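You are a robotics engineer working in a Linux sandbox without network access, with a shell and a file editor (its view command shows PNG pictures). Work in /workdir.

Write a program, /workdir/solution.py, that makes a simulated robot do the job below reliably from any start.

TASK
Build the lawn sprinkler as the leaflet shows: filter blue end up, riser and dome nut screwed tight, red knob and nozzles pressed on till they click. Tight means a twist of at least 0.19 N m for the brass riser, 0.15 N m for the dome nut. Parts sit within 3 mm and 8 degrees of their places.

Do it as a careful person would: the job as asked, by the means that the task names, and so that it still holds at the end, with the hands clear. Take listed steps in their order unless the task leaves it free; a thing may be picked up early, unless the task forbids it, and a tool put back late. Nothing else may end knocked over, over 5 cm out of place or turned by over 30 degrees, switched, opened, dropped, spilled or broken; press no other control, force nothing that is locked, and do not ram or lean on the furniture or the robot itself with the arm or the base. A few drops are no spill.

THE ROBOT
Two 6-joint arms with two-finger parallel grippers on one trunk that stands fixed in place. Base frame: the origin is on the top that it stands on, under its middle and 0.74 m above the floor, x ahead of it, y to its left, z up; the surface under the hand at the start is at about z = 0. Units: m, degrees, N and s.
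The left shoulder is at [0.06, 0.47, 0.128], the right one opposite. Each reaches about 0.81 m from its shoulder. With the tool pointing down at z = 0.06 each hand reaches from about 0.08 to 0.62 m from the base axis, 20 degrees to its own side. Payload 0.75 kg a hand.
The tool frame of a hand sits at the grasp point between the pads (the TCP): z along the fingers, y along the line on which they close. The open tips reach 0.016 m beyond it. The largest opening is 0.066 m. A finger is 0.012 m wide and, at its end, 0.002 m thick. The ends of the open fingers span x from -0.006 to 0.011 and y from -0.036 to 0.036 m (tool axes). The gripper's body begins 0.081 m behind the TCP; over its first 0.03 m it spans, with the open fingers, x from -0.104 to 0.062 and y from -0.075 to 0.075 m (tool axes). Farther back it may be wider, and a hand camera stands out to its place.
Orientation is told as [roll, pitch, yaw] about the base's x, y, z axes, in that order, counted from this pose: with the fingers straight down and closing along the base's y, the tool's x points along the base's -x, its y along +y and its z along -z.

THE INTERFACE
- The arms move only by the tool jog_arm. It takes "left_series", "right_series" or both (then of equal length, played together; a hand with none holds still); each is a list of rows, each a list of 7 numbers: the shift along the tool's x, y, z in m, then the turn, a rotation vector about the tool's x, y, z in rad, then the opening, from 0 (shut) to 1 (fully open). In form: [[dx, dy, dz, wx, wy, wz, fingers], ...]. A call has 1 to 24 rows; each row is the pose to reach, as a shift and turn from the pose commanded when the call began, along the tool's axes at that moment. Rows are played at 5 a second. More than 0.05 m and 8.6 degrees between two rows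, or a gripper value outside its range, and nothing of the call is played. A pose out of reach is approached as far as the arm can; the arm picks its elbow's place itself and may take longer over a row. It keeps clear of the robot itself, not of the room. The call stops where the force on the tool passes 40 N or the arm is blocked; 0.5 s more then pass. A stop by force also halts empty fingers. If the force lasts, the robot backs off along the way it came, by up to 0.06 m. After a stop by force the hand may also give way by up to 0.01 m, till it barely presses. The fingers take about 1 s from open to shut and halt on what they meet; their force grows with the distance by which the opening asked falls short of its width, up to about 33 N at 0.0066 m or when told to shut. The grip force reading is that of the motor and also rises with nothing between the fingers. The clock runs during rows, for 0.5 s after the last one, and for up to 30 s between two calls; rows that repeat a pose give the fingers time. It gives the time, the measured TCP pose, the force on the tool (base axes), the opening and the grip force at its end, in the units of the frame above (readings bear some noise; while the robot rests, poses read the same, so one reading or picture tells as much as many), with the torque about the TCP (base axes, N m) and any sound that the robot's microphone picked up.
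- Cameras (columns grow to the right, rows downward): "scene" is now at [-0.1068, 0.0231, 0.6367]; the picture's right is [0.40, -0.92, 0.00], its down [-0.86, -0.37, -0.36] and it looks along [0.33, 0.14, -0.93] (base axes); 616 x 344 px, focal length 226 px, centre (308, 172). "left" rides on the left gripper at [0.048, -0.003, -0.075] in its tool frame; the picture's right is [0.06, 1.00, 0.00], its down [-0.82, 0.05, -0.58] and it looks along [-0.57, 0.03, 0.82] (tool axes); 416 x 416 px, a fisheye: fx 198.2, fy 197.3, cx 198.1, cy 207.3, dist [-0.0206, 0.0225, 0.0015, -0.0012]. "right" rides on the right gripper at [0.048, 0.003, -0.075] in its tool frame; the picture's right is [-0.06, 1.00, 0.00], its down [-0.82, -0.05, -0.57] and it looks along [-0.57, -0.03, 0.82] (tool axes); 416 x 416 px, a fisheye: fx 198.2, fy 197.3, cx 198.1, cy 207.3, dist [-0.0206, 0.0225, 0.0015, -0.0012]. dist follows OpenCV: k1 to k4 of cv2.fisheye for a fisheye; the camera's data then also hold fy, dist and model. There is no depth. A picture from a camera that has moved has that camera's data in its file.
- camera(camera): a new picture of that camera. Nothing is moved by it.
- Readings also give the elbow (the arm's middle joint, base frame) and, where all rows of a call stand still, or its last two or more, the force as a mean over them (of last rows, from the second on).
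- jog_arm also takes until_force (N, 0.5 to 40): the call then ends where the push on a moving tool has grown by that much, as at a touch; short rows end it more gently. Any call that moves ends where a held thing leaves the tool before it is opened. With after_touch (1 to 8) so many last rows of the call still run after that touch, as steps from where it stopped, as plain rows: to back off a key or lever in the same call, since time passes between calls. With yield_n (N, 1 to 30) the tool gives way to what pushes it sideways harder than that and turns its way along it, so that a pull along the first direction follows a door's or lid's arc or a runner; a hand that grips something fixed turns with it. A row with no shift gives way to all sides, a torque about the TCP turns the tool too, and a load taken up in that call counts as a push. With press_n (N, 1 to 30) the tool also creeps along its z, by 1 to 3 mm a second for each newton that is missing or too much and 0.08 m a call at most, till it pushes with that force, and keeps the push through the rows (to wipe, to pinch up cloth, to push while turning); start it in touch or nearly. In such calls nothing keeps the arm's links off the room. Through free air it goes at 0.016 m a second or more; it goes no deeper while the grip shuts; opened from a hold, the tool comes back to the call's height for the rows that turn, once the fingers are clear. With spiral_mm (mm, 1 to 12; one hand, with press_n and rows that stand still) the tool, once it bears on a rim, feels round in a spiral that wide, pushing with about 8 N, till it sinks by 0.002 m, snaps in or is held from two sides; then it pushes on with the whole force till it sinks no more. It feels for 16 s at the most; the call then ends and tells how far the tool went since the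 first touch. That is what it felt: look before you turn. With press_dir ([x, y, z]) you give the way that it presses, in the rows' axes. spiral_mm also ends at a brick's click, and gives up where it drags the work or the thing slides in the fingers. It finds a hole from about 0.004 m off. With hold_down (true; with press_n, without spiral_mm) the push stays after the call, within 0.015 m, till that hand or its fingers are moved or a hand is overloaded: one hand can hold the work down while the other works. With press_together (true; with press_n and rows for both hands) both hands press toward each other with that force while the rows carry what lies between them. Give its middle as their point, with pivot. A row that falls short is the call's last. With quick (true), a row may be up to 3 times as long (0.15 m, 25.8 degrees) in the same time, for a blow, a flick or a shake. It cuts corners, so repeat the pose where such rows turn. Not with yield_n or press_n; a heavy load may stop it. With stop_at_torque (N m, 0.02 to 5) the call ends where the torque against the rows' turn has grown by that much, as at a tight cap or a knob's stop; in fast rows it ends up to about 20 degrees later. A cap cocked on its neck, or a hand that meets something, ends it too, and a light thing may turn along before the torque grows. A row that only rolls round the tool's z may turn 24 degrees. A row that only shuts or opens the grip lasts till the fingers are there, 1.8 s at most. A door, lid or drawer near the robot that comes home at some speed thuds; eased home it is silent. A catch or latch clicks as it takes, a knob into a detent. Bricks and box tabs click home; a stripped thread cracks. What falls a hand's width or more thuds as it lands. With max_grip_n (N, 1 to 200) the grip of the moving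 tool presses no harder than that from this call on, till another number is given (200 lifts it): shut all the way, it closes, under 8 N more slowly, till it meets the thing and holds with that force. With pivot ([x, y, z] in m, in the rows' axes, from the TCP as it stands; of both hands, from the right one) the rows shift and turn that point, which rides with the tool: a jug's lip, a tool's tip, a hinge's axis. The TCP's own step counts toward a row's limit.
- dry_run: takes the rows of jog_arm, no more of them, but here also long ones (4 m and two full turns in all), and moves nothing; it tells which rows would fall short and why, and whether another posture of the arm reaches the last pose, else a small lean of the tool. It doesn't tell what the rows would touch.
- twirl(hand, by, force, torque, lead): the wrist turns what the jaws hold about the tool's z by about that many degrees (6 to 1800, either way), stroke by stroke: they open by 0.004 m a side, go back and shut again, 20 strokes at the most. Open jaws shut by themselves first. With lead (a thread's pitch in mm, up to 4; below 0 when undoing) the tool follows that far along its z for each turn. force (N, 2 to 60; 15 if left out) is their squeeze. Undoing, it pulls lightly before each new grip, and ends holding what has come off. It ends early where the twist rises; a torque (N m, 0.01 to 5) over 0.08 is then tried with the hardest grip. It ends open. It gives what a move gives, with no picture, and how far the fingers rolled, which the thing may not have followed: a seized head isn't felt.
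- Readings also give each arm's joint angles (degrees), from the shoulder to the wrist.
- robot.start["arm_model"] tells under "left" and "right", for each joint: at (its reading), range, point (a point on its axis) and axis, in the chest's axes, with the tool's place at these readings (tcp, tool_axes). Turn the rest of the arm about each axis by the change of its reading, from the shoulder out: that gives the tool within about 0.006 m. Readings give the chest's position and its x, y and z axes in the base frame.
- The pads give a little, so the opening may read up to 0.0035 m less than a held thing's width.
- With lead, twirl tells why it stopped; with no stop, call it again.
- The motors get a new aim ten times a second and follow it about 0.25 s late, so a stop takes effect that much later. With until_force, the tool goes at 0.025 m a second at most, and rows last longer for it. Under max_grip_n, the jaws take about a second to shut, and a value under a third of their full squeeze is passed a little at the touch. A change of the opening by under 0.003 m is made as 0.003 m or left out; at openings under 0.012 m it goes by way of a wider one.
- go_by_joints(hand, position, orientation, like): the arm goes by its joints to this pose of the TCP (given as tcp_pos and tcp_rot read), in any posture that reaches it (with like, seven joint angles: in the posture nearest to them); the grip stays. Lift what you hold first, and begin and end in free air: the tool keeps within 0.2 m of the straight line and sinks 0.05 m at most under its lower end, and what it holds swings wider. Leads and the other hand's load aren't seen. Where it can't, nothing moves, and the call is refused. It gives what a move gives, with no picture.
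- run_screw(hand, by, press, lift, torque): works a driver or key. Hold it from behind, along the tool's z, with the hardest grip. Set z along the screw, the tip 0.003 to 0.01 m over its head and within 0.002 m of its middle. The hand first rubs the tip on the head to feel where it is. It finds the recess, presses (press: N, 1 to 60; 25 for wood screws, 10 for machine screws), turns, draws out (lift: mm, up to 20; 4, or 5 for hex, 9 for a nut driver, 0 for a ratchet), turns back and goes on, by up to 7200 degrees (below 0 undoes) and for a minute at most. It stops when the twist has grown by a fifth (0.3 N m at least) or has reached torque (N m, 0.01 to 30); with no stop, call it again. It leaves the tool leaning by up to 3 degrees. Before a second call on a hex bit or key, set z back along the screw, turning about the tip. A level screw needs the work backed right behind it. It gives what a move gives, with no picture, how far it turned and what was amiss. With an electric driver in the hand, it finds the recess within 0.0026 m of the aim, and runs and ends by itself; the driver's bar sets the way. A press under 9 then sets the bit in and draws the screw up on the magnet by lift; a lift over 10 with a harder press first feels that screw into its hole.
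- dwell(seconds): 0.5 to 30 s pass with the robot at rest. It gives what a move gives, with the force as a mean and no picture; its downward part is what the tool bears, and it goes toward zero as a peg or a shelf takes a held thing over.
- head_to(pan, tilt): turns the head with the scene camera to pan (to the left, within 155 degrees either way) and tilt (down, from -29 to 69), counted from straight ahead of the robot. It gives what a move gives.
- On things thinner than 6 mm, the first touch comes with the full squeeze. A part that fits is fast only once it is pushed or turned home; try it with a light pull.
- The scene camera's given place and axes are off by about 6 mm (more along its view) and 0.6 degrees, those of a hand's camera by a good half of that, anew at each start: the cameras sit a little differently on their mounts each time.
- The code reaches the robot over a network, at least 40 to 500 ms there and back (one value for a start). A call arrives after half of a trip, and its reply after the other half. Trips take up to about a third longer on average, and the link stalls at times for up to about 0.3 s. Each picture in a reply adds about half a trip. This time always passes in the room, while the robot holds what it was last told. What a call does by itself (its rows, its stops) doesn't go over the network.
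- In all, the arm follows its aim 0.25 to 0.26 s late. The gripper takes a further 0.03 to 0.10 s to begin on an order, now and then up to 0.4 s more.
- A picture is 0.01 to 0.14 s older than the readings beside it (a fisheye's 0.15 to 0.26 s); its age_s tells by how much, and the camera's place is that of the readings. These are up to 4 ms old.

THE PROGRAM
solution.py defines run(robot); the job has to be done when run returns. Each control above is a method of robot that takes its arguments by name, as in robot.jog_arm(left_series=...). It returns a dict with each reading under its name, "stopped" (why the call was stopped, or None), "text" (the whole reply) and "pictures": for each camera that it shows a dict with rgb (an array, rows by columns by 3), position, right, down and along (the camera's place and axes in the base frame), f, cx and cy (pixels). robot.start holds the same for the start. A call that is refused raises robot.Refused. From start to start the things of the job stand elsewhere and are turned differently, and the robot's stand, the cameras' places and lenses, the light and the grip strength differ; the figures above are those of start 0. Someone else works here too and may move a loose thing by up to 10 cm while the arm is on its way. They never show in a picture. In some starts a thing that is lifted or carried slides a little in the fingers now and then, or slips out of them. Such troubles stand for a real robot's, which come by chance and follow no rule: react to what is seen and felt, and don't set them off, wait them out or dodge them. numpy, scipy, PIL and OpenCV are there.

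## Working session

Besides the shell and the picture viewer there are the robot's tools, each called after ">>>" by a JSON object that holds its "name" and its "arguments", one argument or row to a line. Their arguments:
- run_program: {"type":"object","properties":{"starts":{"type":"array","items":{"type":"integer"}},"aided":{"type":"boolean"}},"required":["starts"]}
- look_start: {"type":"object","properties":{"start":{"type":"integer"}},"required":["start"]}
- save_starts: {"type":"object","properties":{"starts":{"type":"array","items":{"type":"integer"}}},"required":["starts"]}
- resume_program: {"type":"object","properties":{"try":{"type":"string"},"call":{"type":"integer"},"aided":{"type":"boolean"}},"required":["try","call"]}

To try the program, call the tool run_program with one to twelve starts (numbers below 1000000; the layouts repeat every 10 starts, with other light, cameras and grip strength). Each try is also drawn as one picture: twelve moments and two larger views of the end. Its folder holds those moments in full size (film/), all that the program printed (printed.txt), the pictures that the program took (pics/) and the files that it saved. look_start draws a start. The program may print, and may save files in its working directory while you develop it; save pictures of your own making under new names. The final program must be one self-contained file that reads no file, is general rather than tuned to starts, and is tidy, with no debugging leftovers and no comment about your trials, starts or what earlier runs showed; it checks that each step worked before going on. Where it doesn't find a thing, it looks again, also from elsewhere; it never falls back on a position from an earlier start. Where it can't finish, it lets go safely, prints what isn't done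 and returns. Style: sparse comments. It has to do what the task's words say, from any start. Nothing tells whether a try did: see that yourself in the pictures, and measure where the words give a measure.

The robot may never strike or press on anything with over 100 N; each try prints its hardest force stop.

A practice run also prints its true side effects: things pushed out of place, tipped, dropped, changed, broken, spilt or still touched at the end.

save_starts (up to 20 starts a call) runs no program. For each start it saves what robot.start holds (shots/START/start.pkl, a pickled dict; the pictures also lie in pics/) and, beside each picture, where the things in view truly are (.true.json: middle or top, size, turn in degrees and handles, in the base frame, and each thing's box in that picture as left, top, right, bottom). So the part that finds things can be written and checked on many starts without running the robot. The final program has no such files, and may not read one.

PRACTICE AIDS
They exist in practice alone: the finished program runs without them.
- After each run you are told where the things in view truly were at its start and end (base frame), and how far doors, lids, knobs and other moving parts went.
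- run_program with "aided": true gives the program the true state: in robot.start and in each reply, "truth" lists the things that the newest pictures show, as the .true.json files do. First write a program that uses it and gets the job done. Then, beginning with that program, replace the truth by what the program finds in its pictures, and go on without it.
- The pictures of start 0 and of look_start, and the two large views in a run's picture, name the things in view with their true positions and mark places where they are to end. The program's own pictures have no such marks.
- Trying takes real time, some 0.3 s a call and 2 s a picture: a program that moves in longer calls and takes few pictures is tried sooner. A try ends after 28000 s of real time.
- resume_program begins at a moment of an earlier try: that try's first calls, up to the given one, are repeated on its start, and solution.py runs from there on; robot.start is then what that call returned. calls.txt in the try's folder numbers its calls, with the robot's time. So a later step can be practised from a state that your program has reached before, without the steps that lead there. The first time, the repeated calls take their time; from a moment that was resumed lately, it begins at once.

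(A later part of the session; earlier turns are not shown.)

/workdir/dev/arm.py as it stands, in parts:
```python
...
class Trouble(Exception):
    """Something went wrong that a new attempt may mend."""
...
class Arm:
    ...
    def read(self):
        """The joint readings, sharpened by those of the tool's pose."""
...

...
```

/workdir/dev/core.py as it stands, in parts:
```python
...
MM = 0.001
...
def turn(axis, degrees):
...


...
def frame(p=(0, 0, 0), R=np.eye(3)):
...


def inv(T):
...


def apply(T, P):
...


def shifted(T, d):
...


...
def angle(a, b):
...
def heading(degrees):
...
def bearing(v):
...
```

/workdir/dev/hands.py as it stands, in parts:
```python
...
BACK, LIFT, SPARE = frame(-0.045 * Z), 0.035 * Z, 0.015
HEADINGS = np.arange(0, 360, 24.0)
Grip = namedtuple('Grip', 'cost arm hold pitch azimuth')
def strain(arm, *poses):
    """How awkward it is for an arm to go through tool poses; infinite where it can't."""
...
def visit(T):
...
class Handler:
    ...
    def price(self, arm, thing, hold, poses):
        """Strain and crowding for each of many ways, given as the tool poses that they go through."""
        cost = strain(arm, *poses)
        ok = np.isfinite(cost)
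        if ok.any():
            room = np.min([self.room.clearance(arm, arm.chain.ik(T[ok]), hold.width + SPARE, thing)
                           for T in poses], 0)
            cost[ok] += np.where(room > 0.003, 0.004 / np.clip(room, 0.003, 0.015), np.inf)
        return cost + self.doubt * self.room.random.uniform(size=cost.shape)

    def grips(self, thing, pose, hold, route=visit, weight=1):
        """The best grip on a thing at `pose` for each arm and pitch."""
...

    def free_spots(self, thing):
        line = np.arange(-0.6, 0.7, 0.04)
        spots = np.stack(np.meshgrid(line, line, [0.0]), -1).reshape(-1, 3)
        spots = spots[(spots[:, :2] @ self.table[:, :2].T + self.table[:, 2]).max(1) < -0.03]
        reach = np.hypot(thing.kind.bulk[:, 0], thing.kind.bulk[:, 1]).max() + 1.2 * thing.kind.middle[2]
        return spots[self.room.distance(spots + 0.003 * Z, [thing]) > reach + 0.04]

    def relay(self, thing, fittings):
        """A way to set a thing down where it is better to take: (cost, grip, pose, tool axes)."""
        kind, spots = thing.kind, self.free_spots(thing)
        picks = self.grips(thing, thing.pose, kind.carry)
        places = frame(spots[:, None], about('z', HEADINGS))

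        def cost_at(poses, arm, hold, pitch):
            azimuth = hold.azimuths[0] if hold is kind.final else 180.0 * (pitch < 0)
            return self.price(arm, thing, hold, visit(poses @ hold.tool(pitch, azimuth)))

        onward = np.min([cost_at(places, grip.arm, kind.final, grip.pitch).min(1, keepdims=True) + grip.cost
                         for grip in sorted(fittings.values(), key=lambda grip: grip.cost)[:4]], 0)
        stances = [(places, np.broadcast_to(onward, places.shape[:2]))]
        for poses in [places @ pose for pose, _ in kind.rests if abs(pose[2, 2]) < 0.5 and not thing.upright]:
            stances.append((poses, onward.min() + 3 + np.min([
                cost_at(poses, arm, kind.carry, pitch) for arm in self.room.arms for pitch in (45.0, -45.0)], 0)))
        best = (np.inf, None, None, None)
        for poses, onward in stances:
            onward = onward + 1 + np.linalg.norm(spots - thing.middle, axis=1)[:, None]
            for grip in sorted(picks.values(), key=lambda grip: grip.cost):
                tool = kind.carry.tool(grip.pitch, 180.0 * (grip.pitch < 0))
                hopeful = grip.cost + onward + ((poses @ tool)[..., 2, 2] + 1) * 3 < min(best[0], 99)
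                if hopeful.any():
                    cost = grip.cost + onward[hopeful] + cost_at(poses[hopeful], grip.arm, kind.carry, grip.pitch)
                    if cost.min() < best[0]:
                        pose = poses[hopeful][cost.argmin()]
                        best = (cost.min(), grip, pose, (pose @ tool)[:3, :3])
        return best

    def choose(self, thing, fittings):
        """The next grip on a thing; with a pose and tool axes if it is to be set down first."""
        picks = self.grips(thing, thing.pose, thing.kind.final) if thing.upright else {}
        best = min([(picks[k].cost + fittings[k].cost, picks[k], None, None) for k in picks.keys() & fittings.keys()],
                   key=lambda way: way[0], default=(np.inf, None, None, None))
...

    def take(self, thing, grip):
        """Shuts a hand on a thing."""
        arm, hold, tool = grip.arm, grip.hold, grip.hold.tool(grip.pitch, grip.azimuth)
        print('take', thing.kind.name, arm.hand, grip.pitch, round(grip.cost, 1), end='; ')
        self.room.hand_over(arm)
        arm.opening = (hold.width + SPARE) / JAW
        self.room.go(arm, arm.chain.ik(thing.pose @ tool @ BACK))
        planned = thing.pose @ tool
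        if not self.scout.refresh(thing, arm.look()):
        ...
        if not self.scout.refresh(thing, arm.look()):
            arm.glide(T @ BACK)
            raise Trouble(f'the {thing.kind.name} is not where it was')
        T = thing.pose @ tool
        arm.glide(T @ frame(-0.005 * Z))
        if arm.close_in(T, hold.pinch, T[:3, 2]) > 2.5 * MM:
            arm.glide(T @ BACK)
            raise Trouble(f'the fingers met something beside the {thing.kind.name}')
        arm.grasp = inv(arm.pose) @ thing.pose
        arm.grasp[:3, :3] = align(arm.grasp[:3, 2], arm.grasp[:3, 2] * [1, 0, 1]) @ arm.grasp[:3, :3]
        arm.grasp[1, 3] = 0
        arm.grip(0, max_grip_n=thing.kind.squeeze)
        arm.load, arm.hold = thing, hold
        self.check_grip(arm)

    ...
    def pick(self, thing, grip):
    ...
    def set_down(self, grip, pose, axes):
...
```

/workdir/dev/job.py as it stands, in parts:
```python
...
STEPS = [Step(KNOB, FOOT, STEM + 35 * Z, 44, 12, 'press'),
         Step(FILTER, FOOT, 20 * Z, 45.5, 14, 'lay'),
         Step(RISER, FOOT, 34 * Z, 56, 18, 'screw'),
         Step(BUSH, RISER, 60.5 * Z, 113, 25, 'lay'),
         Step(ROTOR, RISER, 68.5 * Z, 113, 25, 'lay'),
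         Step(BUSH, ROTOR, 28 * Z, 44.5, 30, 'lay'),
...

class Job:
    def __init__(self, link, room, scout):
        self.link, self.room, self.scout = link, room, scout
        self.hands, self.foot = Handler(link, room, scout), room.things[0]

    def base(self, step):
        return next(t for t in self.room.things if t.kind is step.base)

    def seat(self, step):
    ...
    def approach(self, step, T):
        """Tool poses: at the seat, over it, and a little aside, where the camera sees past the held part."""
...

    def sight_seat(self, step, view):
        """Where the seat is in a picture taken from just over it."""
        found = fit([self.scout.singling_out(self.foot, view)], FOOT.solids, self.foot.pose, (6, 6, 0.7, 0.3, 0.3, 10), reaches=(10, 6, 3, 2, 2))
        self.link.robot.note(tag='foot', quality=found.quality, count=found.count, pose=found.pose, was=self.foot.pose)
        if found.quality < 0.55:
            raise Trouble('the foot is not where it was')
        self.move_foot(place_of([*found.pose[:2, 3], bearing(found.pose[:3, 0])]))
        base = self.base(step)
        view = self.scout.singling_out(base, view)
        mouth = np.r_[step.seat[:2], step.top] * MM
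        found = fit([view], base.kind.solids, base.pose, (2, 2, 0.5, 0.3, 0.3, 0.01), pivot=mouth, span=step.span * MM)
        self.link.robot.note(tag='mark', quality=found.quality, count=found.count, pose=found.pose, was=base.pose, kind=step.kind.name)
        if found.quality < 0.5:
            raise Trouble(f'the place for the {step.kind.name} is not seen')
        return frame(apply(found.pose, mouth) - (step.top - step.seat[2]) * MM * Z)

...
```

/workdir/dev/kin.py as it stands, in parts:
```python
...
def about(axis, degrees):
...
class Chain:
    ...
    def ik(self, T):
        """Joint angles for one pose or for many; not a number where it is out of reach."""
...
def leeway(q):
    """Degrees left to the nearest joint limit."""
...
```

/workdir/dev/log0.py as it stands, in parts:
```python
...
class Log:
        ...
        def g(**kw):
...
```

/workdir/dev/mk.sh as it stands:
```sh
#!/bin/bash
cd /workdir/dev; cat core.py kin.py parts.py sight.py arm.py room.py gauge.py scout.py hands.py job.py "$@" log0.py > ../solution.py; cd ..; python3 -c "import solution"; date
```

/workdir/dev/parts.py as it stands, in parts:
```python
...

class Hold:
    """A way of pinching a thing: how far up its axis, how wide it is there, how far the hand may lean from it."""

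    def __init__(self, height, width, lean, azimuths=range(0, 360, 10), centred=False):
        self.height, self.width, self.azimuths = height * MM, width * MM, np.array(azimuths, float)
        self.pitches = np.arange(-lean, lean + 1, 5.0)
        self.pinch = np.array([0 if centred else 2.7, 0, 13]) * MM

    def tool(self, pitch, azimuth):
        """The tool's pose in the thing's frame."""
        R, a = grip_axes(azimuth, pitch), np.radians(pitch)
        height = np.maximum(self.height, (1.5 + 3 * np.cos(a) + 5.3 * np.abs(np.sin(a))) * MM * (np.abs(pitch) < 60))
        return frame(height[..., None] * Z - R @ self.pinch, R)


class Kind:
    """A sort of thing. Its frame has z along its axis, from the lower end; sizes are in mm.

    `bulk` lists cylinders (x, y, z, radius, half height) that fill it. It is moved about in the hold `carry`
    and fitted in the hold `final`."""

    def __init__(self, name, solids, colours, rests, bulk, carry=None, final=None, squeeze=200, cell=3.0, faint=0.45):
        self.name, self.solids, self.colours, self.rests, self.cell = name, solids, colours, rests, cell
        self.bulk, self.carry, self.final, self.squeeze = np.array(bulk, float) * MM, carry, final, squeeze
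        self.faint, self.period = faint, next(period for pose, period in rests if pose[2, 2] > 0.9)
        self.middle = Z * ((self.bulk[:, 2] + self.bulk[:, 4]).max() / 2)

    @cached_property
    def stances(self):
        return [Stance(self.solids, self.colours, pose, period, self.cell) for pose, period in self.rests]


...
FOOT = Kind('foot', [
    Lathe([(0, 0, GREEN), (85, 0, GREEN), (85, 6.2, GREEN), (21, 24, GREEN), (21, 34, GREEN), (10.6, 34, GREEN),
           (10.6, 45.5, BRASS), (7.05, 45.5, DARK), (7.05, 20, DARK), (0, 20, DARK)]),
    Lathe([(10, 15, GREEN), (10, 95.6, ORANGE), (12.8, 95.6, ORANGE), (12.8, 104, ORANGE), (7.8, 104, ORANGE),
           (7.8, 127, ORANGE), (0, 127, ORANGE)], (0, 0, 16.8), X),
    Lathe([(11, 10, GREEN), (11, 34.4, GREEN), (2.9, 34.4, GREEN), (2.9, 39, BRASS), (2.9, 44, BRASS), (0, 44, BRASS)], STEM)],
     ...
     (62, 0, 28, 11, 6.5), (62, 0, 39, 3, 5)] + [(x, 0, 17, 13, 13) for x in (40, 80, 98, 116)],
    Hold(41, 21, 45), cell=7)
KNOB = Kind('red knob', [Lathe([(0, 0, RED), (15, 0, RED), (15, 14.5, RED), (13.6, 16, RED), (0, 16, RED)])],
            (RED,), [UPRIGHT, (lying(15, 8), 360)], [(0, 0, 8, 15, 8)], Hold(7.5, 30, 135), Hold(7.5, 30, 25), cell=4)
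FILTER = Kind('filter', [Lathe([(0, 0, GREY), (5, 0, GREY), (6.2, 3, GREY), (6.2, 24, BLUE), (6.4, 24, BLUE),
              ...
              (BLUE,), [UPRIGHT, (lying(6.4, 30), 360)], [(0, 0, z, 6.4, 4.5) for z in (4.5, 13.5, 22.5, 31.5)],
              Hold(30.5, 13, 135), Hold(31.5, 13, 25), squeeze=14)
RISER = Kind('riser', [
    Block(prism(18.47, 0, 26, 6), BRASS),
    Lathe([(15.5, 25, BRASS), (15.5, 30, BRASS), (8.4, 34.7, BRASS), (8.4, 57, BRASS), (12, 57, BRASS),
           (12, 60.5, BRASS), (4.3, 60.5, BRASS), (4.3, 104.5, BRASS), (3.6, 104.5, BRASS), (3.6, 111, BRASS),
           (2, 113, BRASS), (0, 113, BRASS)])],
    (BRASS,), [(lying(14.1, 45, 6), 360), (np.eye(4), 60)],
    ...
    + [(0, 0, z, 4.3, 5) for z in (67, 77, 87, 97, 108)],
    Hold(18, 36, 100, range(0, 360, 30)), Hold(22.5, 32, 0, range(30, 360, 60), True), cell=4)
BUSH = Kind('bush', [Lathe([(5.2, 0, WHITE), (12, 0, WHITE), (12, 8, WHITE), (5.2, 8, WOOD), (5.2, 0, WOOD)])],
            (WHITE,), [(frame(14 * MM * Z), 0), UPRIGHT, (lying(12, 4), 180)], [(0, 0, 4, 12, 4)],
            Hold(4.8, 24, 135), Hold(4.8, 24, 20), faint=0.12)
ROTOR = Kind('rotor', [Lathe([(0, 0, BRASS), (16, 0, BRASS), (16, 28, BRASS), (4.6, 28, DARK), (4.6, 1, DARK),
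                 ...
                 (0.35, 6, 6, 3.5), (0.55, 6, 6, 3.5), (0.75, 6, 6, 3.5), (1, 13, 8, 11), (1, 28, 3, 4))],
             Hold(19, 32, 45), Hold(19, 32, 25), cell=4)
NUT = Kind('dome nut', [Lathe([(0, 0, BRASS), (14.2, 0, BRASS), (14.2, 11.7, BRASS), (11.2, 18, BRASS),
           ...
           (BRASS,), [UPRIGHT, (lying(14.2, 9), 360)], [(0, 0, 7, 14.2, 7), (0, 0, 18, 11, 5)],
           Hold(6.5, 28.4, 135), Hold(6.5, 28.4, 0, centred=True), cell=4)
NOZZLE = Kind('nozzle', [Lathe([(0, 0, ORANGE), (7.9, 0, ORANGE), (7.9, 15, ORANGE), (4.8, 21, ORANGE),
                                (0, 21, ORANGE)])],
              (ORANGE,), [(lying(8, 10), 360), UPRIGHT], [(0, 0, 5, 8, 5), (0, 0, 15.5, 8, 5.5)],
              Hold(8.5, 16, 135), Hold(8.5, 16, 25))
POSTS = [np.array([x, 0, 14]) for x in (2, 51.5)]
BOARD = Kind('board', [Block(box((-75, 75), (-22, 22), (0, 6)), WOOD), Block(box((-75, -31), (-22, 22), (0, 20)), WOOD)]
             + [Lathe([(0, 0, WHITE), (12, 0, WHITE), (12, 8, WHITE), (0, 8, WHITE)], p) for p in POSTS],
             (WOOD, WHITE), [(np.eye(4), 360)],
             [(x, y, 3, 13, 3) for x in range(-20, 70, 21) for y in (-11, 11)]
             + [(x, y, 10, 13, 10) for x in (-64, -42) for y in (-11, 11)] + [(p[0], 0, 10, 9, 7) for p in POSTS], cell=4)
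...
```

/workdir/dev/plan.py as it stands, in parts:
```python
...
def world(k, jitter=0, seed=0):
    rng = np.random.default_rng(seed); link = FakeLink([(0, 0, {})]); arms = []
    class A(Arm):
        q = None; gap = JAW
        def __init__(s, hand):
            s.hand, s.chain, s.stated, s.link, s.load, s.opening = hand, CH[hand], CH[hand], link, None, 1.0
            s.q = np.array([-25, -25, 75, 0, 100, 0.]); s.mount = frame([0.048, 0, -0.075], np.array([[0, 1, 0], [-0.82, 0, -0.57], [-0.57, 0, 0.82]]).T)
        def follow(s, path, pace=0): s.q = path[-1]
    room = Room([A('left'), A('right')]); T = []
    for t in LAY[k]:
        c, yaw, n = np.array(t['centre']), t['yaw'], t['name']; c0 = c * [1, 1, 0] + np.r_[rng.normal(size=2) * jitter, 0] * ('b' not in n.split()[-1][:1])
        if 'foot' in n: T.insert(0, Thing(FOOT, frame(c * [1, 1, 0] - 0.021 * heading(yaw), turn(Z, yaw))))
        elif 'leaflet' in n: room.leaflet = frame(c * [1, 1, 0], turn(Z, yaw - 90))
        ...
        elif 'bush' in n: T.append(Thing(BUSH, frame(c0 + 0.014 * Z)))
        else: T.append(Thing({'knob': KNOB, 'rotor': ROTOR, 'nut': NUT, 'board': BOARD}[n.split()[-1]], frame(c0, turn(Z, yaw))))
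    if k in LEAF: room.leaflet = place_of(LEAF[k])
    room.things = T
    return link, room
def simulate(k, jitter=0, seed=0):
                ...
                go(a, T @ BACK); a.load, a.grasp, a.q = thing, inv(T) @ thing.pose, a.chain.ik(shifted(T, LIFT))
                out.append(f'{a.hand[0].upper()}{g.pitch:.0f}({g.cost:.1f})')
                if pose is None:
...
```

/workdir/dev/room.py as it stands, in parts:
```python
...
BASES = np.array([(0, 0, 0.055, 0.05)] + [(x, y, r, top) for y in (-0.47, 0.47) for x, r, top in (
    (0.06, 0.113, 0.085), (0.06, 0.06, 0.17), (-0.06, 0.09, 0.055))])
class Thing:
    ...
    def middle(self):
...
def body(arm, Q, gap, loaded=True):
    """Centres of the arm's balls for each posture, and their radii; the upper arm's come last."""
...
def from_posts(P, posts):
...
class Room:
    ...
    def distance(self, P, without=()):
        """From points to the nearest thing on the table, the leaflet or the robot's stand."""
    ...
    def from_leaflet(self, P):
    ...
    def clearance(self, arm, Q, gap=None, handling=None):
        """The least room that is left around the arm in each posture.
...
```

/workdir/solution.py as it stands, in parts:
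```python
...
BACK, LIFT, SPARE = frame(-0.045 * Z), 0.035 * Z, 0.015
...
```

```bash
cd /workdir/dev; export PYTHONPATH=$PYTHONPATH:.; python3 - <<'E'
s = open('hands.py').read()
a = s.index("    def free_spots("); b = s.index("    def take(")
s = s[:a] + '''    def free_spots(self, thing):
        line = np.arange(-0.6, 0.7, 0.035)
        spots = np.stack(np.meshgrid(line, line, [0.0]), -1).reshape(-1, 3)
        spots = spots[(spots[:, :2] @ self.table[:, :2].T + self.table[:, 2]).max(1) < -0.02]
        bulk = thing.kind.bulk
        reach = max((np.hypot(bulk[:, 0], bulk[:, 1]) + bulk[:, 3]).max(), 0 if thing.upright else 1.2 * thing.kind.middle[2])
        return spots[self.room.distance(spots + 0.003 * Z, [thing]) > reach + 0.022]

    def stopovers(self, thing, fittings):
        """Poses on the table; for each arm and pitch, the whole cost of getting the thing fitted by way of each."""
        kind = thing.kind
        places = frame(self.free_spots(thing)[:, None], about('z', HEADINGS))
        rests = [np.eye(4)] + [pose for pose, _ in kind.rests if abs(pose[2, 2]) < 0.5 and not thing.upright]
        poses = np.stack([places @ rest for rest in rests])

        def taking(costs):
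            return np.concatenate([np.repeat(costs[:1].min(-1, keepdims=True), len(HEADINGS), -1), costs[1:]])

        onward = np.full(poses.shape[:3], np.inf)
        for grip in sorted(fittings.values(), key=lambda grip: grip.cost)[:5]:
            T = places @ kind.final.tool(grip.pitch, kind.final.azimuths[0])
            onward[:1] = np.minimum(onward[:1], taking(self.price(grip.arm, thing, kind.final, visit(T[None]))) + grip.cost)
        costs = {(arm, pitch): self.price(arm, thing, kind.carry, visit(poses @ kind.carry.level(pitch)))
                 for arm in self.room.arms for pitch in kind.carry.pitches}
        for _ in range(2):
            for cost in costs.values():
                onward = np.minimum(onward, taking(cost) + (cost + onward).min(initial=np.inf) + STOPOVER)
        return poses.reshape(-1, 4, 4), {key: (cost + onward + STOPOVER).ravel() for key, cost in costs.items()}

    def choose(self, thing, fittings):
        """The next grip on a thing; with a pose and tool axes if it is to be set down first."""
        picks = self.grips(thing, thing.pose, thing.kind.final) if thing.upright else {}
        ways = [(picks[k].cost + fittings[k].cost, picks[k], None, None) for k in picks.keys() & fittings.keys()]
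        if min([way[0] for way in ways] + [np.inf]) > min(grip.cost for grip in fittings.values()) + STOPOVER + 1.5:
            poses, costs = self.stopovers(thing, fittings)
            for key, grip in self.grips(thing, thing.pose, thing.kind.carry).items():
                cost = grip.cost + costs[key] + np.linalg.norm(poses[:, :3, 3] - thing.middle, axis=1)
                if np.isfinite(cost).any():
                    pose = poses[cost.argmin()]
                    ways.append((cost.min(), grip, pose, (pose @ grip.hold.level(grip.pitch))[:3, :3]))
        if not ways:
            raise Trouble(f'no grip on the {thing.kind.name} was found')
        return min(ways, key=lambda way: way[0])[1:]

    def fetch(self, thing, fittings):
        """Gets a thing into a hand in one of the grips in which it can be fitted, and returns that grip."""
        for _ in range(5):
            grip, pose, axes = self.choose(thing, fittings)
            self.pick(thing, grip)
            if pose is None:
                return fittings[grip.arm, grip.pitch]
            self.set_down(grip, pose, axes)
        raise Trouble(f'the {thing.kind.name} was not brought within reach')

''' + s[b:]
s = s.replace("HEADINGS = np.arange(0, 360, 24.0)", "HEADINGS = np.arange(0, 360, 30.0)\nSTOPOVER = 2.0  # what setting a thing down on the way costs, in the units of `strain`")
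s = s.replace("for T in poses], 0)\n            cost[ok]", "for T in poses[:2]], 0)\n            cost[ok]")
open('hands.py', 'w').write(s)
s = open('parts.py').read()
s = s.replace("self.pitches = np.arange(-lean, lean + 1, 5.0)", "self.pitches = np.array([sign * p for p in PITCHES if p <= lean for sign in ((1, -1) if p else (1,))], float)")
s = s.replace('''class Hold:''', '''PITCHES = (0, 5, 10, 17, 25, 35, 45, 55, 70, 90, 110, 130)


class Hold:''')
s = s.replace('''        return frame(height[..., None] * Z - R @ self.pinch, R)
''', '''        return frame(height[..., None] * Z - R @ self.pinch, R)

    def level(self, pitch):
        """The same, on the side that is up when the thing lies."""
        return self.tool(pitch, 180.0 * (pitch < 0))
''')
open('parts.py', 'w').write(s)
s = open('job.py').read()
s = s.replace('''    def sight_seat(''', '''    def better_place(self):
        """A place close by where the screwed parts are easier to reach, if the foot needs one."""
        shifts = np.array([r * heading(a) for r in (0, 0.015, 0.03, 0.042) for a in range(0, 360, 20) if r or not a])
        rim = self.foot.pose[:3, 3] + shifts[:, None] + apply(frame(R=self.foot.pose[:3, :3]), FOOT_RIM)
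        cost = np.where(self.room.distance(rim, [self.foot]).min(1) > 0.008, 12 * np.linalg.norm(shifts, axis=1), np.inf)
        cost[0] = -0.3
        for step, height in ((STEPS[2], 34), (STEPS[6], 138.5)):
            hold = step.kind.final
            T = frame(self.foot.pose[:3, 3] + shifts[:, None] + height * MM * Z) @ hold.tool(0.0, HEADINGS)
            cost += np.min([self.hands.price(arm, self.foot, hold, self.approach(step, T)).min(1)
                            for arm in self.room.arms], 0)
        return shifted(self.foot.pose, shifts[cost.argmin()]) if cost.argmin() else None

    def sight_seat(''')
s = s.replace("class Job:", "FOOT_RIM = np.array([85 * heading(a) for a in range(0, 360, 15)] + [(x, y, 0) for x in (100, 127) for y in (-12, 12)]) * MM\n\n\nclass Job:").replace("\n\n\nFOOT_RIM", "\nFOOT_RIM")
open('job.py', 'w').write(s)
E
python3 - <<'E'
from plan import *
link, room = world(4); job = Job(link, room, None); H = job.hands
b = next(t for t in room.things if t.kind is BUSH)
print({(k[0].hand, k[1]): round(g.cost, 1) for k, g in H.grips(b, b.pose, BUSH.final).items()})
a = room.arms[1]; T = b.pose @ BUSH.final.tool(0., 0.); P, r = body(a, a.chain.ik(T), 0.039); print((room.distance(P, [b]) - r)[0][:24] / MM)
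print([(t.kind.name, t.middle / MM) for t in room.things if t.kind in (BUSH, BOARD)])
E
(python3 plan.py 0 1 2 3 4 > /tmp/p1.txt 2>&1 &  python3 plan.py 5 6 7 8 9 > /tmp/p2.txt 2>&1; wait); cat /tmp/p1.txt /tmp/p2.txt
```

```text
{}
[-3.7  -3.7   3.8   3.8  13.83 13.87 26.54 26.56 42.13 44.21 65.14 66.28 -3.7  -3.7   3.8   3.8  14.14 13.8  27.15 26.08 45.01 43.58 66.7  66.01]
[('bush', array([ 220., -199.,   18.])), ('bush', array([ 261., -170.,   18.])), ('board', array([ 263., -169.,   10.]))]
0 11s drag[4. 0.] kno R-17(0.9) =1.2 | fil R-17(1.0) =2.0 | ris NOGRIP | bus NOGRIP | rot L-10(0.4) =0.7 | bus R-17(0.8) =2.0 | nut L0(0.8) =1.2 | noz L-90(0.7) >30,20ly L-45(1.9) >31,21 L-5(0.6) =0.7 | noz L45(1.8) >28,35 L-10(0.7) =0.9 | noz L-90(0.8) >30,20ly L-45(1.9) >31,21 L-17(0.8) =1.2 |
1 19s kno R35(1.5) >49,10 L-10(0.8) =0.6 | fil R-25(0.8) =1.8 | ris NOGRIP | bus NOGRIP | rot L0(0.4) =0.5 | bus L-10(1.5) =1.1 | nut R5(0.8) >42,-0 L17(1.2) >42,24 L0(0.7) =0.6 | noz L90(0.9) >45,23ly L-45(2.0) >42,28 L-5(0.6) =0.6 | noz R-70(1.0) >28,-12ly L55(1.7) >42,24 L0(0.6) =0.6 | noz L110(0.9) >48,30ly L-45(2.0) >45,31 L0(0.6) =0.7 |
2 20s kno R17(0.9) =0.8 | fil R45(3.0) >45,-32 R-5(0.4) =1.3 | ris R90(0.5) >39,-14ly R-45(2.0) >42,-14 R0(0.4) =0.7 | bus NOGRIP | rot L-10(1.0) =0.6 | bus NOGRIP | nut R0(0.7) =0.9 | noz L90(1.0) >41,9ly L-45(2.1) >42,10 L-5(0.6) =0.7 | noz L-45(2.0) >35,17 L-5(0.6) =0.8 | noz L-110(1.3) >42,4ly R-45(2.1) >35,-18 R-5(0.6) =0.8 |
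3 24s drag[-3.  3.] kno R-5(0.6) >35,-4 L-5(0.8) =0.5 | fil R-5(0.4) >35,-4 L-5(0.6) =1.1 | ris R-90(0.5) >38,-15ly L-45(2.1) >24,21 L0(0.5) =0.5 | bus NOGRIP | rot L-25(1.4) =0.8 | bus R25(1.5) >35,-4 L-10(1.1) =1.1 | nut R0(0.7) >31,-4 L0(1.0) =0.8 | noz L-90(0.6) >27,27ly L-45(2.0) >28,28 L-17(0.8) =0.8 | noz L-110(2.0) >27,28ly L45(1.9) >28,28 L0(0.6) =0.6 | noz L55(2.3) >31,21 L-10(0.7) =0.7 |
4 29s kno L-5(1.1) =0.5 | fil L-90(0.8) >32,19ly L-45(2.1) >31,24 L0(0.4) =1.0 | ris L-90(0.8) >34,25ly L-45(1.9) >31,35 L0(0.4) =0.5 | bus NOGRIP | rot L-5(0.4) =0.5 | bus R0(0.7) >31,-7 L-5(1.2) =1.1 | nut L-17(1.6) >35,24 L0(0.7) =0.6 | noz R55(1.7) >28,-4 L-10(0.9) =0.7 | noz L-110(1.2) >48,30ly L-45(2.0) >45,31 L0(0.6) =0.6 | noz L-45(2.3) >45,31 L-5(0.6) =0.7 |
5 11s kno R-17(0.9) =0.8 | fil R-17(0.6) =1.5 | ris NOGRIP | bus R-17(0.9) =1.0 | rot L-10(1.0) =0.6 | bus NOGRIP | nut R35(1.6) >31,-11 L17(1.2) >28,17 L0(0.8) =0.7 | noz L90(1.0) >16,32ly L45(1.8) >21,28 L-5(0.7) =0.6 | noz NOGRIP | noz NOGRIP |
6 8s kno L-17(0.8) =0.9 | fil L-5(0.4) =1.3 | ris NOGRIP | bus NOGRIP | rot R-45(2.1) >21,-4 L-10(1.2) =0.6 | bus L-10(0.6) =1.2 | nut L-17(1.0) >28,35 L0(0.7) =0.8 | noz NOGRIP | noz NOGRIP | noz NOGRIP |
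7 7s kno R0(0.7) =0.5 | fil R0(0.6) =1.1 | ris NOGRIP | bus NOGRIP | rot L-25(1.4) =1.0 | bus R-5(0.6) =1.2 | nut R0(0.8) =0.7 | noz L-45(2.0) >21,3 R-10(1.3) =0.7 | noz L110(2.0) >20,18ly R-45(2.4) >14,-28 R-10(0.8) =0.8 | noz L90(0.7) >20,18ly R-45(2.4) >17,-28 R-5(0.7) =0.7 |
8 15s kno R-45(2.8) >28,-4 L-5(1.0) =0.6 | fil R-45(2.1) >28,-4 L0(0.8) =1.1 | ris NOGRIP | bus NOGRIP | rot L-35(1.9) >10,24 L-10(1.2) =0.5 | bus R-25(1.9) >28,-4 L-10(1.2) =1.1 | nut R-5(0.8) >28,-4 L0(1.1) =0.6 | noz L-90(1.2) >20,31ly L45(1.8) >24,28 L0(0.6) =0.6 | noz L-45(2.4) >21,31 L-5(0.6) =0.6 | noz L90(0.6) >27,27ly L-45(2.0) >28,28 L-5(0.6) =0.7 |
9 23s kno L-5(1.1) =0.5 | fil R-25(0.9) =1.8 | ris R55(1.5) >31,-7 R-5(0.5) >28,-0 L0(1.0) =0.5 | bus NOGRIP | rot L0(0.4) =0.5 | bus R-17(1.5) >28,-4 L-10(1.3) =1.1 | nut R17(1.1) >28,3 L0(1.0) =0.6 | noz L130(2.2) >48,27ly L-45(2.0) >45,31 L-5(0.6) =0.6 | noz L90(0.9) >37,24ly L-45(1.9) >38,24 L0(0.6) =0.6 | noz NOGRIP |
```

```bash
cd /workdir/dev; export PYTHONPATH=$PYTHONPATH:.; python3 - <<'E'
s = open('parts.py').read()
s = s.replace('''

class Kind:''', '''

class EndHold(Hold):
    """Pinching a lying thing from end to end; the sign of the pitch tells which way round."""

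    def __init__(self, length):
        super().__init__(length / 2, length, 0)
        self.pitches = np.array([1.0, -1.0])

    def tool(self, pitch, azimuth):
        R = about('z', azimuth) @ about('x', 90 * pitch) @ about('y', 90)
        return frame(self.height * Z - R @ self.pinch, R)

    def level(self, pitch):
        return self.tool(pitch, 0.0)


class Kind:''')
s = s.replace("It is moved about in the hold `carry`\n    and fitted in the hold `final`.", "It is fitted in the first of its `holds`\n    and moved about in the others.")
s = s.replace("carry=None, final=None, squeeze", "holds=(None,), squeeze").replace("self.bulk, self.carry, self.final, self.squeeze = np.array(bulk, float) * MM, carry, final, squeeze", "self.bulk, self.final, self.holds, self.squeeze = np.array(bulk, float) * MM, holds[0], holds[1:], squeeze")
s = s.replace("Hold(7.5, 30, 135), Hold(7.5, 30, 25)", "[Hold(7.5, 30, 25), Hold(7.5, 30, 135), EndHold(16)]")
s = s.replace("Hold(30.5, 13, 135), Hold(31.5, 13, 25)", "[Hold(31.5, 13, 25), Hold(30.5, 13, 135), EndHold(36)]")
s = s.replace("Hold(18, 36, 100, range(0, 360, 30)), Hold(22.5, 32, 0, range(30, 360, 60), True)", "[Hold(22.5, 32, 0, range(30, 360, 60), True), Hold(18, 36, 135, range(0, 360, 30))]")
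s = s.replace("Hold(4.8, 24, 135), Hold(4.8, 24, 20)", "[Hold(4.8, 24, 20), Hold(4.8, 24, 135)]")
s = s.replace("Hold(19, 32, 45), Hold(19, 32, 25)", "[Hold(19, 32, 25), Hold(19, 32, 45)]")
s = s.replace("Hold(6.5, 28.4, 135), Hold(6.5, 28.4, 0, centred=True)", "[Hold(6.5, 28.4, 0, centred=True), Hold(6.5, 28.4, 135)]")
s = s.replace("Hold(8.5, 16, 135), Hold(8.5, 16, 25)", "[Hold(8.5, 16, 25), Hold(8.5, 16, 135), EndHold(21)]")
s = s.replace("Hold(41, 21, 45)", "[Hold(41, 21, 45)]")
open('parts.py', 'w').write(s)
s = open('hands.py').read()
s = s.replace('''        costs = {(arm, pitch): self.price(arm, thing, kind.carry, visit(poses @ kind.carry.level(pitch)))
                 for arm in self.room.arms for pitch in kind.carry.pitches}''', '''        costs = {(hold, arm, pitch): self.price(arm, thing, hold, visit(poses @ hold.level(pitch)))
                 for hold in kind.holds for arm in self.room.arms for pitch in hold.pitches}''')
s = s.replace('''            for key, grip in self.grips(thing, thing.pose, thing.kind.carry).items():
                cost = grip.cost + costs[key] +''', '''            for grip in [grip for hold in thing.kind.holds for grip in self.grips(thing, thing.pose, hold).values()]:
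                cost = grip.cost + costs[grip.hold, grip.arm, grip.pitch] +''')
a = s.index("        arm.grasp = inv(arm.pose) @ thing.pose"); b = s.index("        arm.grip(0, max_grip_n")
s = s[:a] + "        arm.grasp = shifted(inv(tool), (apply(inv(arm.pose) @ T, hold.pinch) - hold.pinch) * [1, 0, 1])\n" + s[b:]
s = s.replace("STOPOVER = 2.0", "STOPOVER = 2.5")
open('hands.py', 'w').write(s)
s = open('plan.py').read()
s = s.replace("frame(c0, turn(Z, yaw))))", "frame(c0, turn(Z, yaw + 180))))").replace("{g.pitch:.0f}({g.cost:.1f})", "{g.pitch:.0f}")
open('plan.py', 'w').write(s)
E
(python3 plan.py 0 1 2 3 4 > /tmp/p1.txt 2>&1 &  python3 plan.py 5 6 7 8 9 > /tmp/p2.txt 2>&1; wait); cat /tmp/p1.txt /tmp/p2.txt
```

```text
0 11s drag[4. 0.] kno R-17 =1.2 | fil R-17 =2.0 | ris NOGRIP | bus R-17 =1.6 | rot L-10 =0.7 | bus R-17 =2.0 | nut L0 =1.2 | noz L-90 >30,20ly L-45 >31,21 L-5 =0.7 | noz L45 >28,35 L-10 =0.9 | noz L-90 >30,20ly L-45 >31,21 L-17 =1.2 |
1 18s kno R35 >49,10 L-10 =0.6 | fil R-25 =1.8 | ris NOGRIP | bus L-25 >38,24 L0 =0.7 | rot L0 =0.5 | bus L-10 =1.1 | nut R5 >42,-0 L17 >42,24 L0 =0.6 | noz L90 >45,23ly L-45 >42,28 L-5 =0.6 | noz R-70 >28,-12ly L55 >42,24 L0 =0.6 | noz L110 >48,30ly L-45 >45,31 L0 =0.7 |
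2 22s kno R17 =0.8 | fil R45 >45,-32 R-5 =1.3 | ris R90 >39,-14ly R-45 >42,-14 R0 =0.7 | bus R35 >45,-28 R-10 =0.9 | rot L-10 =0.6 | bus R45 >38,-21 R-10 =1.3 | nut R0 =0.9 | noz L90 >41,9ly L-45 >42,10 L-5 =0.7 | noz L-45 >35,17 L-5 =0.8 | noz L-110 >42,4ly R-45 >35,-18 R-5 =0.8 |
3 26s drag[-3.  3.] kno R-5 >35,-4 L-5 =0.5 | fil R-5 >35,-4 L-5 =1.1 | ris R-90 >38,-15ly L-45 >24,21 L0 =0.5 | bus R25 >38,-4 L-10 =0.8 | rot L-25 =0.8 | bus R25 >35,-4 L-10 =1.1 | nut R0 >31,-4 L0 =0.8 | noz L-90 >27,27ly L-45 >28,28 L-17 =0.8 | noz L-110 >27,28ly L45 >28,28 L0 =0.6 | noz L55 >31,21 L-10 =0.7 |
4 31s kno L-5 =0.5 | fil L-90 >32,19ly L-45 >31,28 L0 =1.0 | ris L-90 >31,25ly L-45 >31,31 L0 =0.5 | bus R-5 >35,-4 L-5 =0.7 | rot L-5 =0.5 | bus R0 >31,-7 L-5 =1.1 | nut L-17 >35,24 L0 =0.6 | noz R55 >35,-7 L-10 =0.7 | noz L-110 >48,30ly L-45 >45,31 L0 =0.6 | noz L-45 >45,31 L-5 =0.7 |
5 10s kno R-17 =0.8 | fil R-17 =1.5 | ris NOGRIP | bus R-17 =1.0 | rot L-10 =0.6 | bus R-17 =1.3 | nut R35 >31,-11 L17 >28,17 L0 =0.7 | noz L90 >16,32ly L45 >21,28 L-5 =0.6 | noz NOGRIP | noz NOGRIP |
6 7s kno L-17 =0.9 | fil L-5 =1.3 | ris NOGRIP | bus L-10 =0.9 | rot R-45 >21,-4 L-10 =0.6 | bus L-10 =1.2 | nut L-17 >28,35 L0 =0.8 | noz NOGRIP | noz NOGRIP | noz NOGRIP |
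7 7s kno R0 =0.5 | fil R0 =1.1 | ris NOGRIP | bus R-5 =0.8 | rot L-25 =1.0 | bus R-5 =1.2 | nut R0 =0.7 | noz L-45 >21,3 R-10 =0.7 | noz L110 >20,18ly R-45 >14,-32 R-10 =0.8 | noz L90 >20,18ly R-45 >14,-32 R-5 =0.7 |
8 16s kno R-45 >28,-4 L-5 =0.6 | fil R-45 >28,-4 L0 =1.1 | ris NOGRIP | bus R-17 >28,-4 L-5 =0.8 | rot L-35 >10,24 L-10 =0.5 | bus R-25 >28,-4 L-10 =1.1 | nut R-5 >28,-4 L0 =0.6 | noz L-90 >20,31ly L45 >24,28 L0 =0.6 | noz L-45 >21,31 L-5 =0.6 | noz L90 >27,27ly L-45 >28,28 L-5 =0.7 |
9 22s kno L-5 =0.5 | fil R-25 =1.8 | ris NOGRIP | bus R-17 >28,-0 L-5 =0.7 | rot L0 =0.5 | bus R-17 >28,-4 L-10 =1.1 | nut R17 >28,3 L0 =0.6 | noz L130 >48,27ly L-45 >45,31 L-5 =0.6 | noz L90 >37,24ly L-45 >38,24 L0 =0.6 | noz NOGRIP |
```

```bash
cd /workdir/dev; export PYTHONPATH=$PYTHONPATH:.; cat > /tmp/d1.py <<'E'
from plan import *
for k, kind in ((0, RISER), (1, RISER), (5, RISER), (6, RISER), (7, RISER), (8, RISER), (5, NOZZLE), (6, NOZZLE), (9, NOZZLE)):
    link, room = world(k); job = Job(link, room, None); H = job.hands
    for t in room.things:
        if t.kind is kind:
            out = []
            for hold in kind.holds:
                G = H.grips(t, t.pose, hold); out.append(' '.join(f'{a.hand[0]}{p:.0f}' for a, p in G))
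                pitch, az = np.meshgrid(hold.pitches, hold.azimuths, indexing='ij'); T = t.pose @ hold.tool(pitch, az)
                for a in room.arms:
                    ok = np.isfinite(strain(a, *visit(T)))
                    if ok.any() and not G: out.append(f'[{a.hand[0]} n{ok.sum()} room {room.clearance(a, a.chain.ik(T[ok]), hold.width + SPARE, t).max() / MM:.1f}]')
            print(k, kind.name, (t.middle[:2] * 100).round(), len(H.free_spots(t)), out)
E
python3 /tmp/d1.py
```

```text
0 riser [  3. -11.] 6 ['r130 r-130']
1 riser [55.  4.] 16 ['r110 r-110']
5 riser [ 52. -26.] 0 ['r55 r-55 r70 r-70 r90 r-90 r110 r-110']
6 riser [14. 33.] 5 ['l90 l-90 l110 l-110 l130 l-130']
7 riser [  8. -10.] 5 ['r90 r-90']
8 riser [ 29. -37.] 8 ['r55 r70 r90 r-90 r110']
5 nozzle [16. 34.] 46 ['l90 l-90 l110 l-110 l130 l-130', 'l1 l-1']
5 nozzle [8. 1.] 46 ['', '[l n16 room -2.5]', '[r n14 room -1.7]', '', '[l n6 room -4.2]']
5 nozzle [10. 34.] 45 ['', '[l n45 room -0.1]', '', '[l n10 room -1.9]']
6 nozzle [ 4. 16.] 66 ['l-35 l45 l-45', '']
6 nozzle [-2. 21.] 60 ['', '[l n10 room -4.7]', '', '[l n4 room -6.6]']
6 nozzle [ 9. -2.] 64 ['l-35 l-45', '', '[r n6 room -4.2]']
9 nozzle [61. 20.] 86 ['l130 l-130', '']
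9 nozzle [32. 21.] 85 ['l70 l90', 'l1 l-1']
9 nozzle [66.  8.] 86 ['', '[l n9 room -30.6]', '', '[l n4 room -30.4]']
```

```bash
cd /workdir/dev; export PYTHONPATH=$PYTHONPATH:.; cat > /tmp/d2.py <<'E'
from plan import *
rng = np.random.default_rng(0)
for k, xy in ((5, (8, 1)), (5, (10, 34)), (6, (-2, 21)), (6, (9, -2)), (9, (66, 8))):
    link, room = world(k)
    t = min(room.things, key=lambda t: np.linalg.norm(t.middle[:2] * 100 - xy))
    for o in list(room.things):
        if o.kind not in (FOOT, BOARD, NOZZLE): room.things.remove(o)
    print('L', k, (t.middle * 100).round(1), 'axis', round(bearing(t.pose[:3, 2])), 'leaflet', room.leaflet[:2, 3], round(bearing(room.leaflet[:3, 0])))
    for a in room.arms:
        n = 60000; R = Rot.random(n, random_state=1).as_matrix(); R = R[(R[:, 2, 2] < -0.1) & (np.abs(R[:, 2, 1]) < 0.45)]
        T = frame(t.middle + 0.001 * Z - R @ np.array([2.7, 0, 13]) * MM, R); Q = a.chain.ik(T); ok = leeway(Q) > 0
        if not ok.any(): continue
        T, Q, R = T[ok], Q[ok], R[ok]
        c = room.clearance(a, Q, 0.026, t); skew = np.degrees(np.arcsin(np.abs(R[:, :, 1] @ t.pose[:3, 2])))
        for lo, hi in ((0, 6), (6, 25), (25, 65), (65, 84), (84, 90)):
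            m = np.flatnonzero((skew >= lo) & (skew < hi))
            if len(m):
                j = m[np.argmax(np.minimum(c[m], 0.004) / MM + np.minimum(leeway(Q[m]), 5) / 3)]
                P, r = body(a, Q[j], 0.026); P = P[0]
                print(f'  {a.hand[0]} skew{skew[j]:.0f} room {c[j] / MM:.1f} lee {leeway(Q[j]):.1f} lean {angle(R[j][:, 2], -Z):.0f} roll {np.degrees(np.arcsin(R[j][2, 1])):.0f} q {Q[j].round()} table {(P[:, 2] - r).min() / MM:.1f} base {(from_posts(P[:-7], BASES) - r[:-7]).min() / MM:.0f} leaf {(room.from_leaflet(P) - r).min() / MM:.0f}@{(room.from_leaflet(P) - r).argmin()}')
E
python3 /tmp/d2.py
```

```text
L 5 [7.5 1.  0.8] axis 111 leaflet [ 0.18 -0.3 ] 60
  l skew22 room 2.4 lee 0.5 lean 46 roll -20 q [ 74.  51.  61.  33. 100.  17.] table -0.6 base 7 leaf 59@36
  l skew62 room 6.0 lee 6.0 lean 56 roll -4 q [  68.   25.  118.   85.   49. -130.] table 3.0 base 8 leaf 94@0
  l skew68 room 6.6 lee 6.4 lean 56 roll 2 q [  68.   44.   81.   50.   87. -132.] table 3.6 base 15 leaf 87@1
  l skew89 room 7.1 lee 4.9 lean 45 roll 1 q [  69.   31.  100.   54.   62. -122.] table 4.1 base 14 leaf 90@1
  r skew1 room 3.6 lee 1.7 lean 59 roll 10 q [  72.   25.  124.  111.   42. -134.] table 1.0 base 4 leaf 20@33
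  r skew24 room 4.5 lee 6.0 lean 55 roll 10 q [  68.   30.  108.   74.   55. -115.] table 1.5 base 6 leaf 24@49
  r skew41 room 4.7 lee 6.8 lean 56 roll -9 q [  67.   33.  105.   72.   59. -140.] table 1.7 base 9 leaf 16@49
  r skew66 room 3.5 lee 3.4 lean 42 roll 16 q [71. 36. 90. 47. 67. 39.] table 0.5 base 16 leaf 7@49
  r skew86 room -26.2 lee 2.4 lean 54 roll -2 q [ 72.  58.  53.  41. 104.  53.] table -17.9 base 15 leaf -26@49
L 5 [ 9.9 34.5  0.8] axis -157 leaflet [ 0.18 -0.3 ] 60
  l skew6 room -0.9 lee 10.6 lean 26 roll -24 q [  63.   -6.  146.    7.   65. -102.] table 0.0 base -1 leaf 337@28
  l skew24 room 2.4 lee 22.1 lean 41 roll -22 q [  52.    5.  141.   14.   73. -133.] table -0.6 base 2 leaf 335@28
  l skew64 room 4.6 lee 5.9 lean 36 roll -13 q [  68.    3.  140.    3.   72. -154.] table 1.6 base 7 leaf 321@33
  l skew72 room 5.3 lee 8.8 lean 42 roll 8 q [ 65.   9. 137.   5.  76.  15.] table 2.3 base 9 leaf 302@36
  l skew85 room 6.7 lee 8.0 lean 29 roll -5 q [ 66.  -2. 144.   5.  67.  -4.] table 3.7 base 12 leaf 306@36
L 6 [-1.9 21.1  0.8] axis -81 leaflet [0.53 0.07] 119
  l skew64 room 4.1 lee 7.9 lean 57 roll -12 q [  66.   10.  152.   79.   59. -145.] table 1.1 base 37 leaf 214@33
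  l skew73 room 4.1 lee 7.3 lean 57 roll -11 q [  67.   14.  145.   68.   63. -143.] table 1.1 base 48 leaf 207@33
  l skew87 room 3.9 lee 5.6 lean 55 roll -2 q [  68.   13.  143.   64.   63. -151.] table 3.4 base 53 leaf 214@33
L 6 [ 9.3 -2.2  0.8] axis 41 leaflet [0.53 0.07] 119
  l skew4 room 6.0 lee 5.9 lean 48 roll -5 q [  68.   33.   98.   60.   57. -110.] table 3.0 base 26 leaf 81@39
  l skew24 room 5.1 lee 5.6 lean 46 roll 8 q [68. 42. 79. 46. 77. 70.] table 2.1 base 30 leaf 35@36
  l skew38 room 4.0 lee 5.7 lean 45 roll -13 q [68. 39. 84. 48. 71. 43.] table 1.0 base 33 leaf 43@36
  l skew66 room 4.2 lee 3.4 lean 53 roll 12 q [  71.   60.   46.   41.  108. -142.] table 1.2 base 33 leaf 53@39
  r skew3 room 3.7 lee 3.3 lean 58 roll -13 q [  71.   59.   52.   37.  114. -153.] table 0.7 base 27 leaf 52@39
  r skew24 room 5.1 lee 5.5 lean 46 roll 8 q [69. 43. 77. 38. 88. 37.] table 2.1 base 30 leaf 35@36
  r skew34 room 6.5 lee 5.2 lean 42 roll 3 q [69. 39. 82. 38. 82. 47.] table 3.5 base 32 leaf 43@36
  r skew66 room 4.7 lee 11.1 lean 56 roll -9 q [  63.   30.  110.   71.   61. -144.] table 1.7 base 34 leaf 85@39
  r skew88 room 7.3 lee 5.0 lean 46 roll -0 q [  69.   20.  119.   73.   40. -120.] table 4.3 base 28 leaf 113@29
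L 9 [66.3  7.6  0.8] axis -137 leaflet [0.14 0.25] -52
  l skew25 room -32.8 lee 3.6 lean 65 roll -27 q [ 44.  62.  50. -76.  41. 125.] table -5.1 base 214 leaf -33@49
  l skew61 room -26.4 lee 4.5 lean 62 roll 23 q [  27.   55.   63.   86.   21. -123.] table -1.8 base 218 leaf -26@49
  l skew72 room -26.7 lee 5.7 lean 65 roll -17 q [ 27.  55.  64.  96.  22. -88.] table -7.7 base 216 leaf -27@49
  l skew87 room -26.0 lee 1.3 lean 61 roll -3 q [ 28.  54.  64.  83.  17. -89.] table -3.6 base 218 leaf -26@49
```

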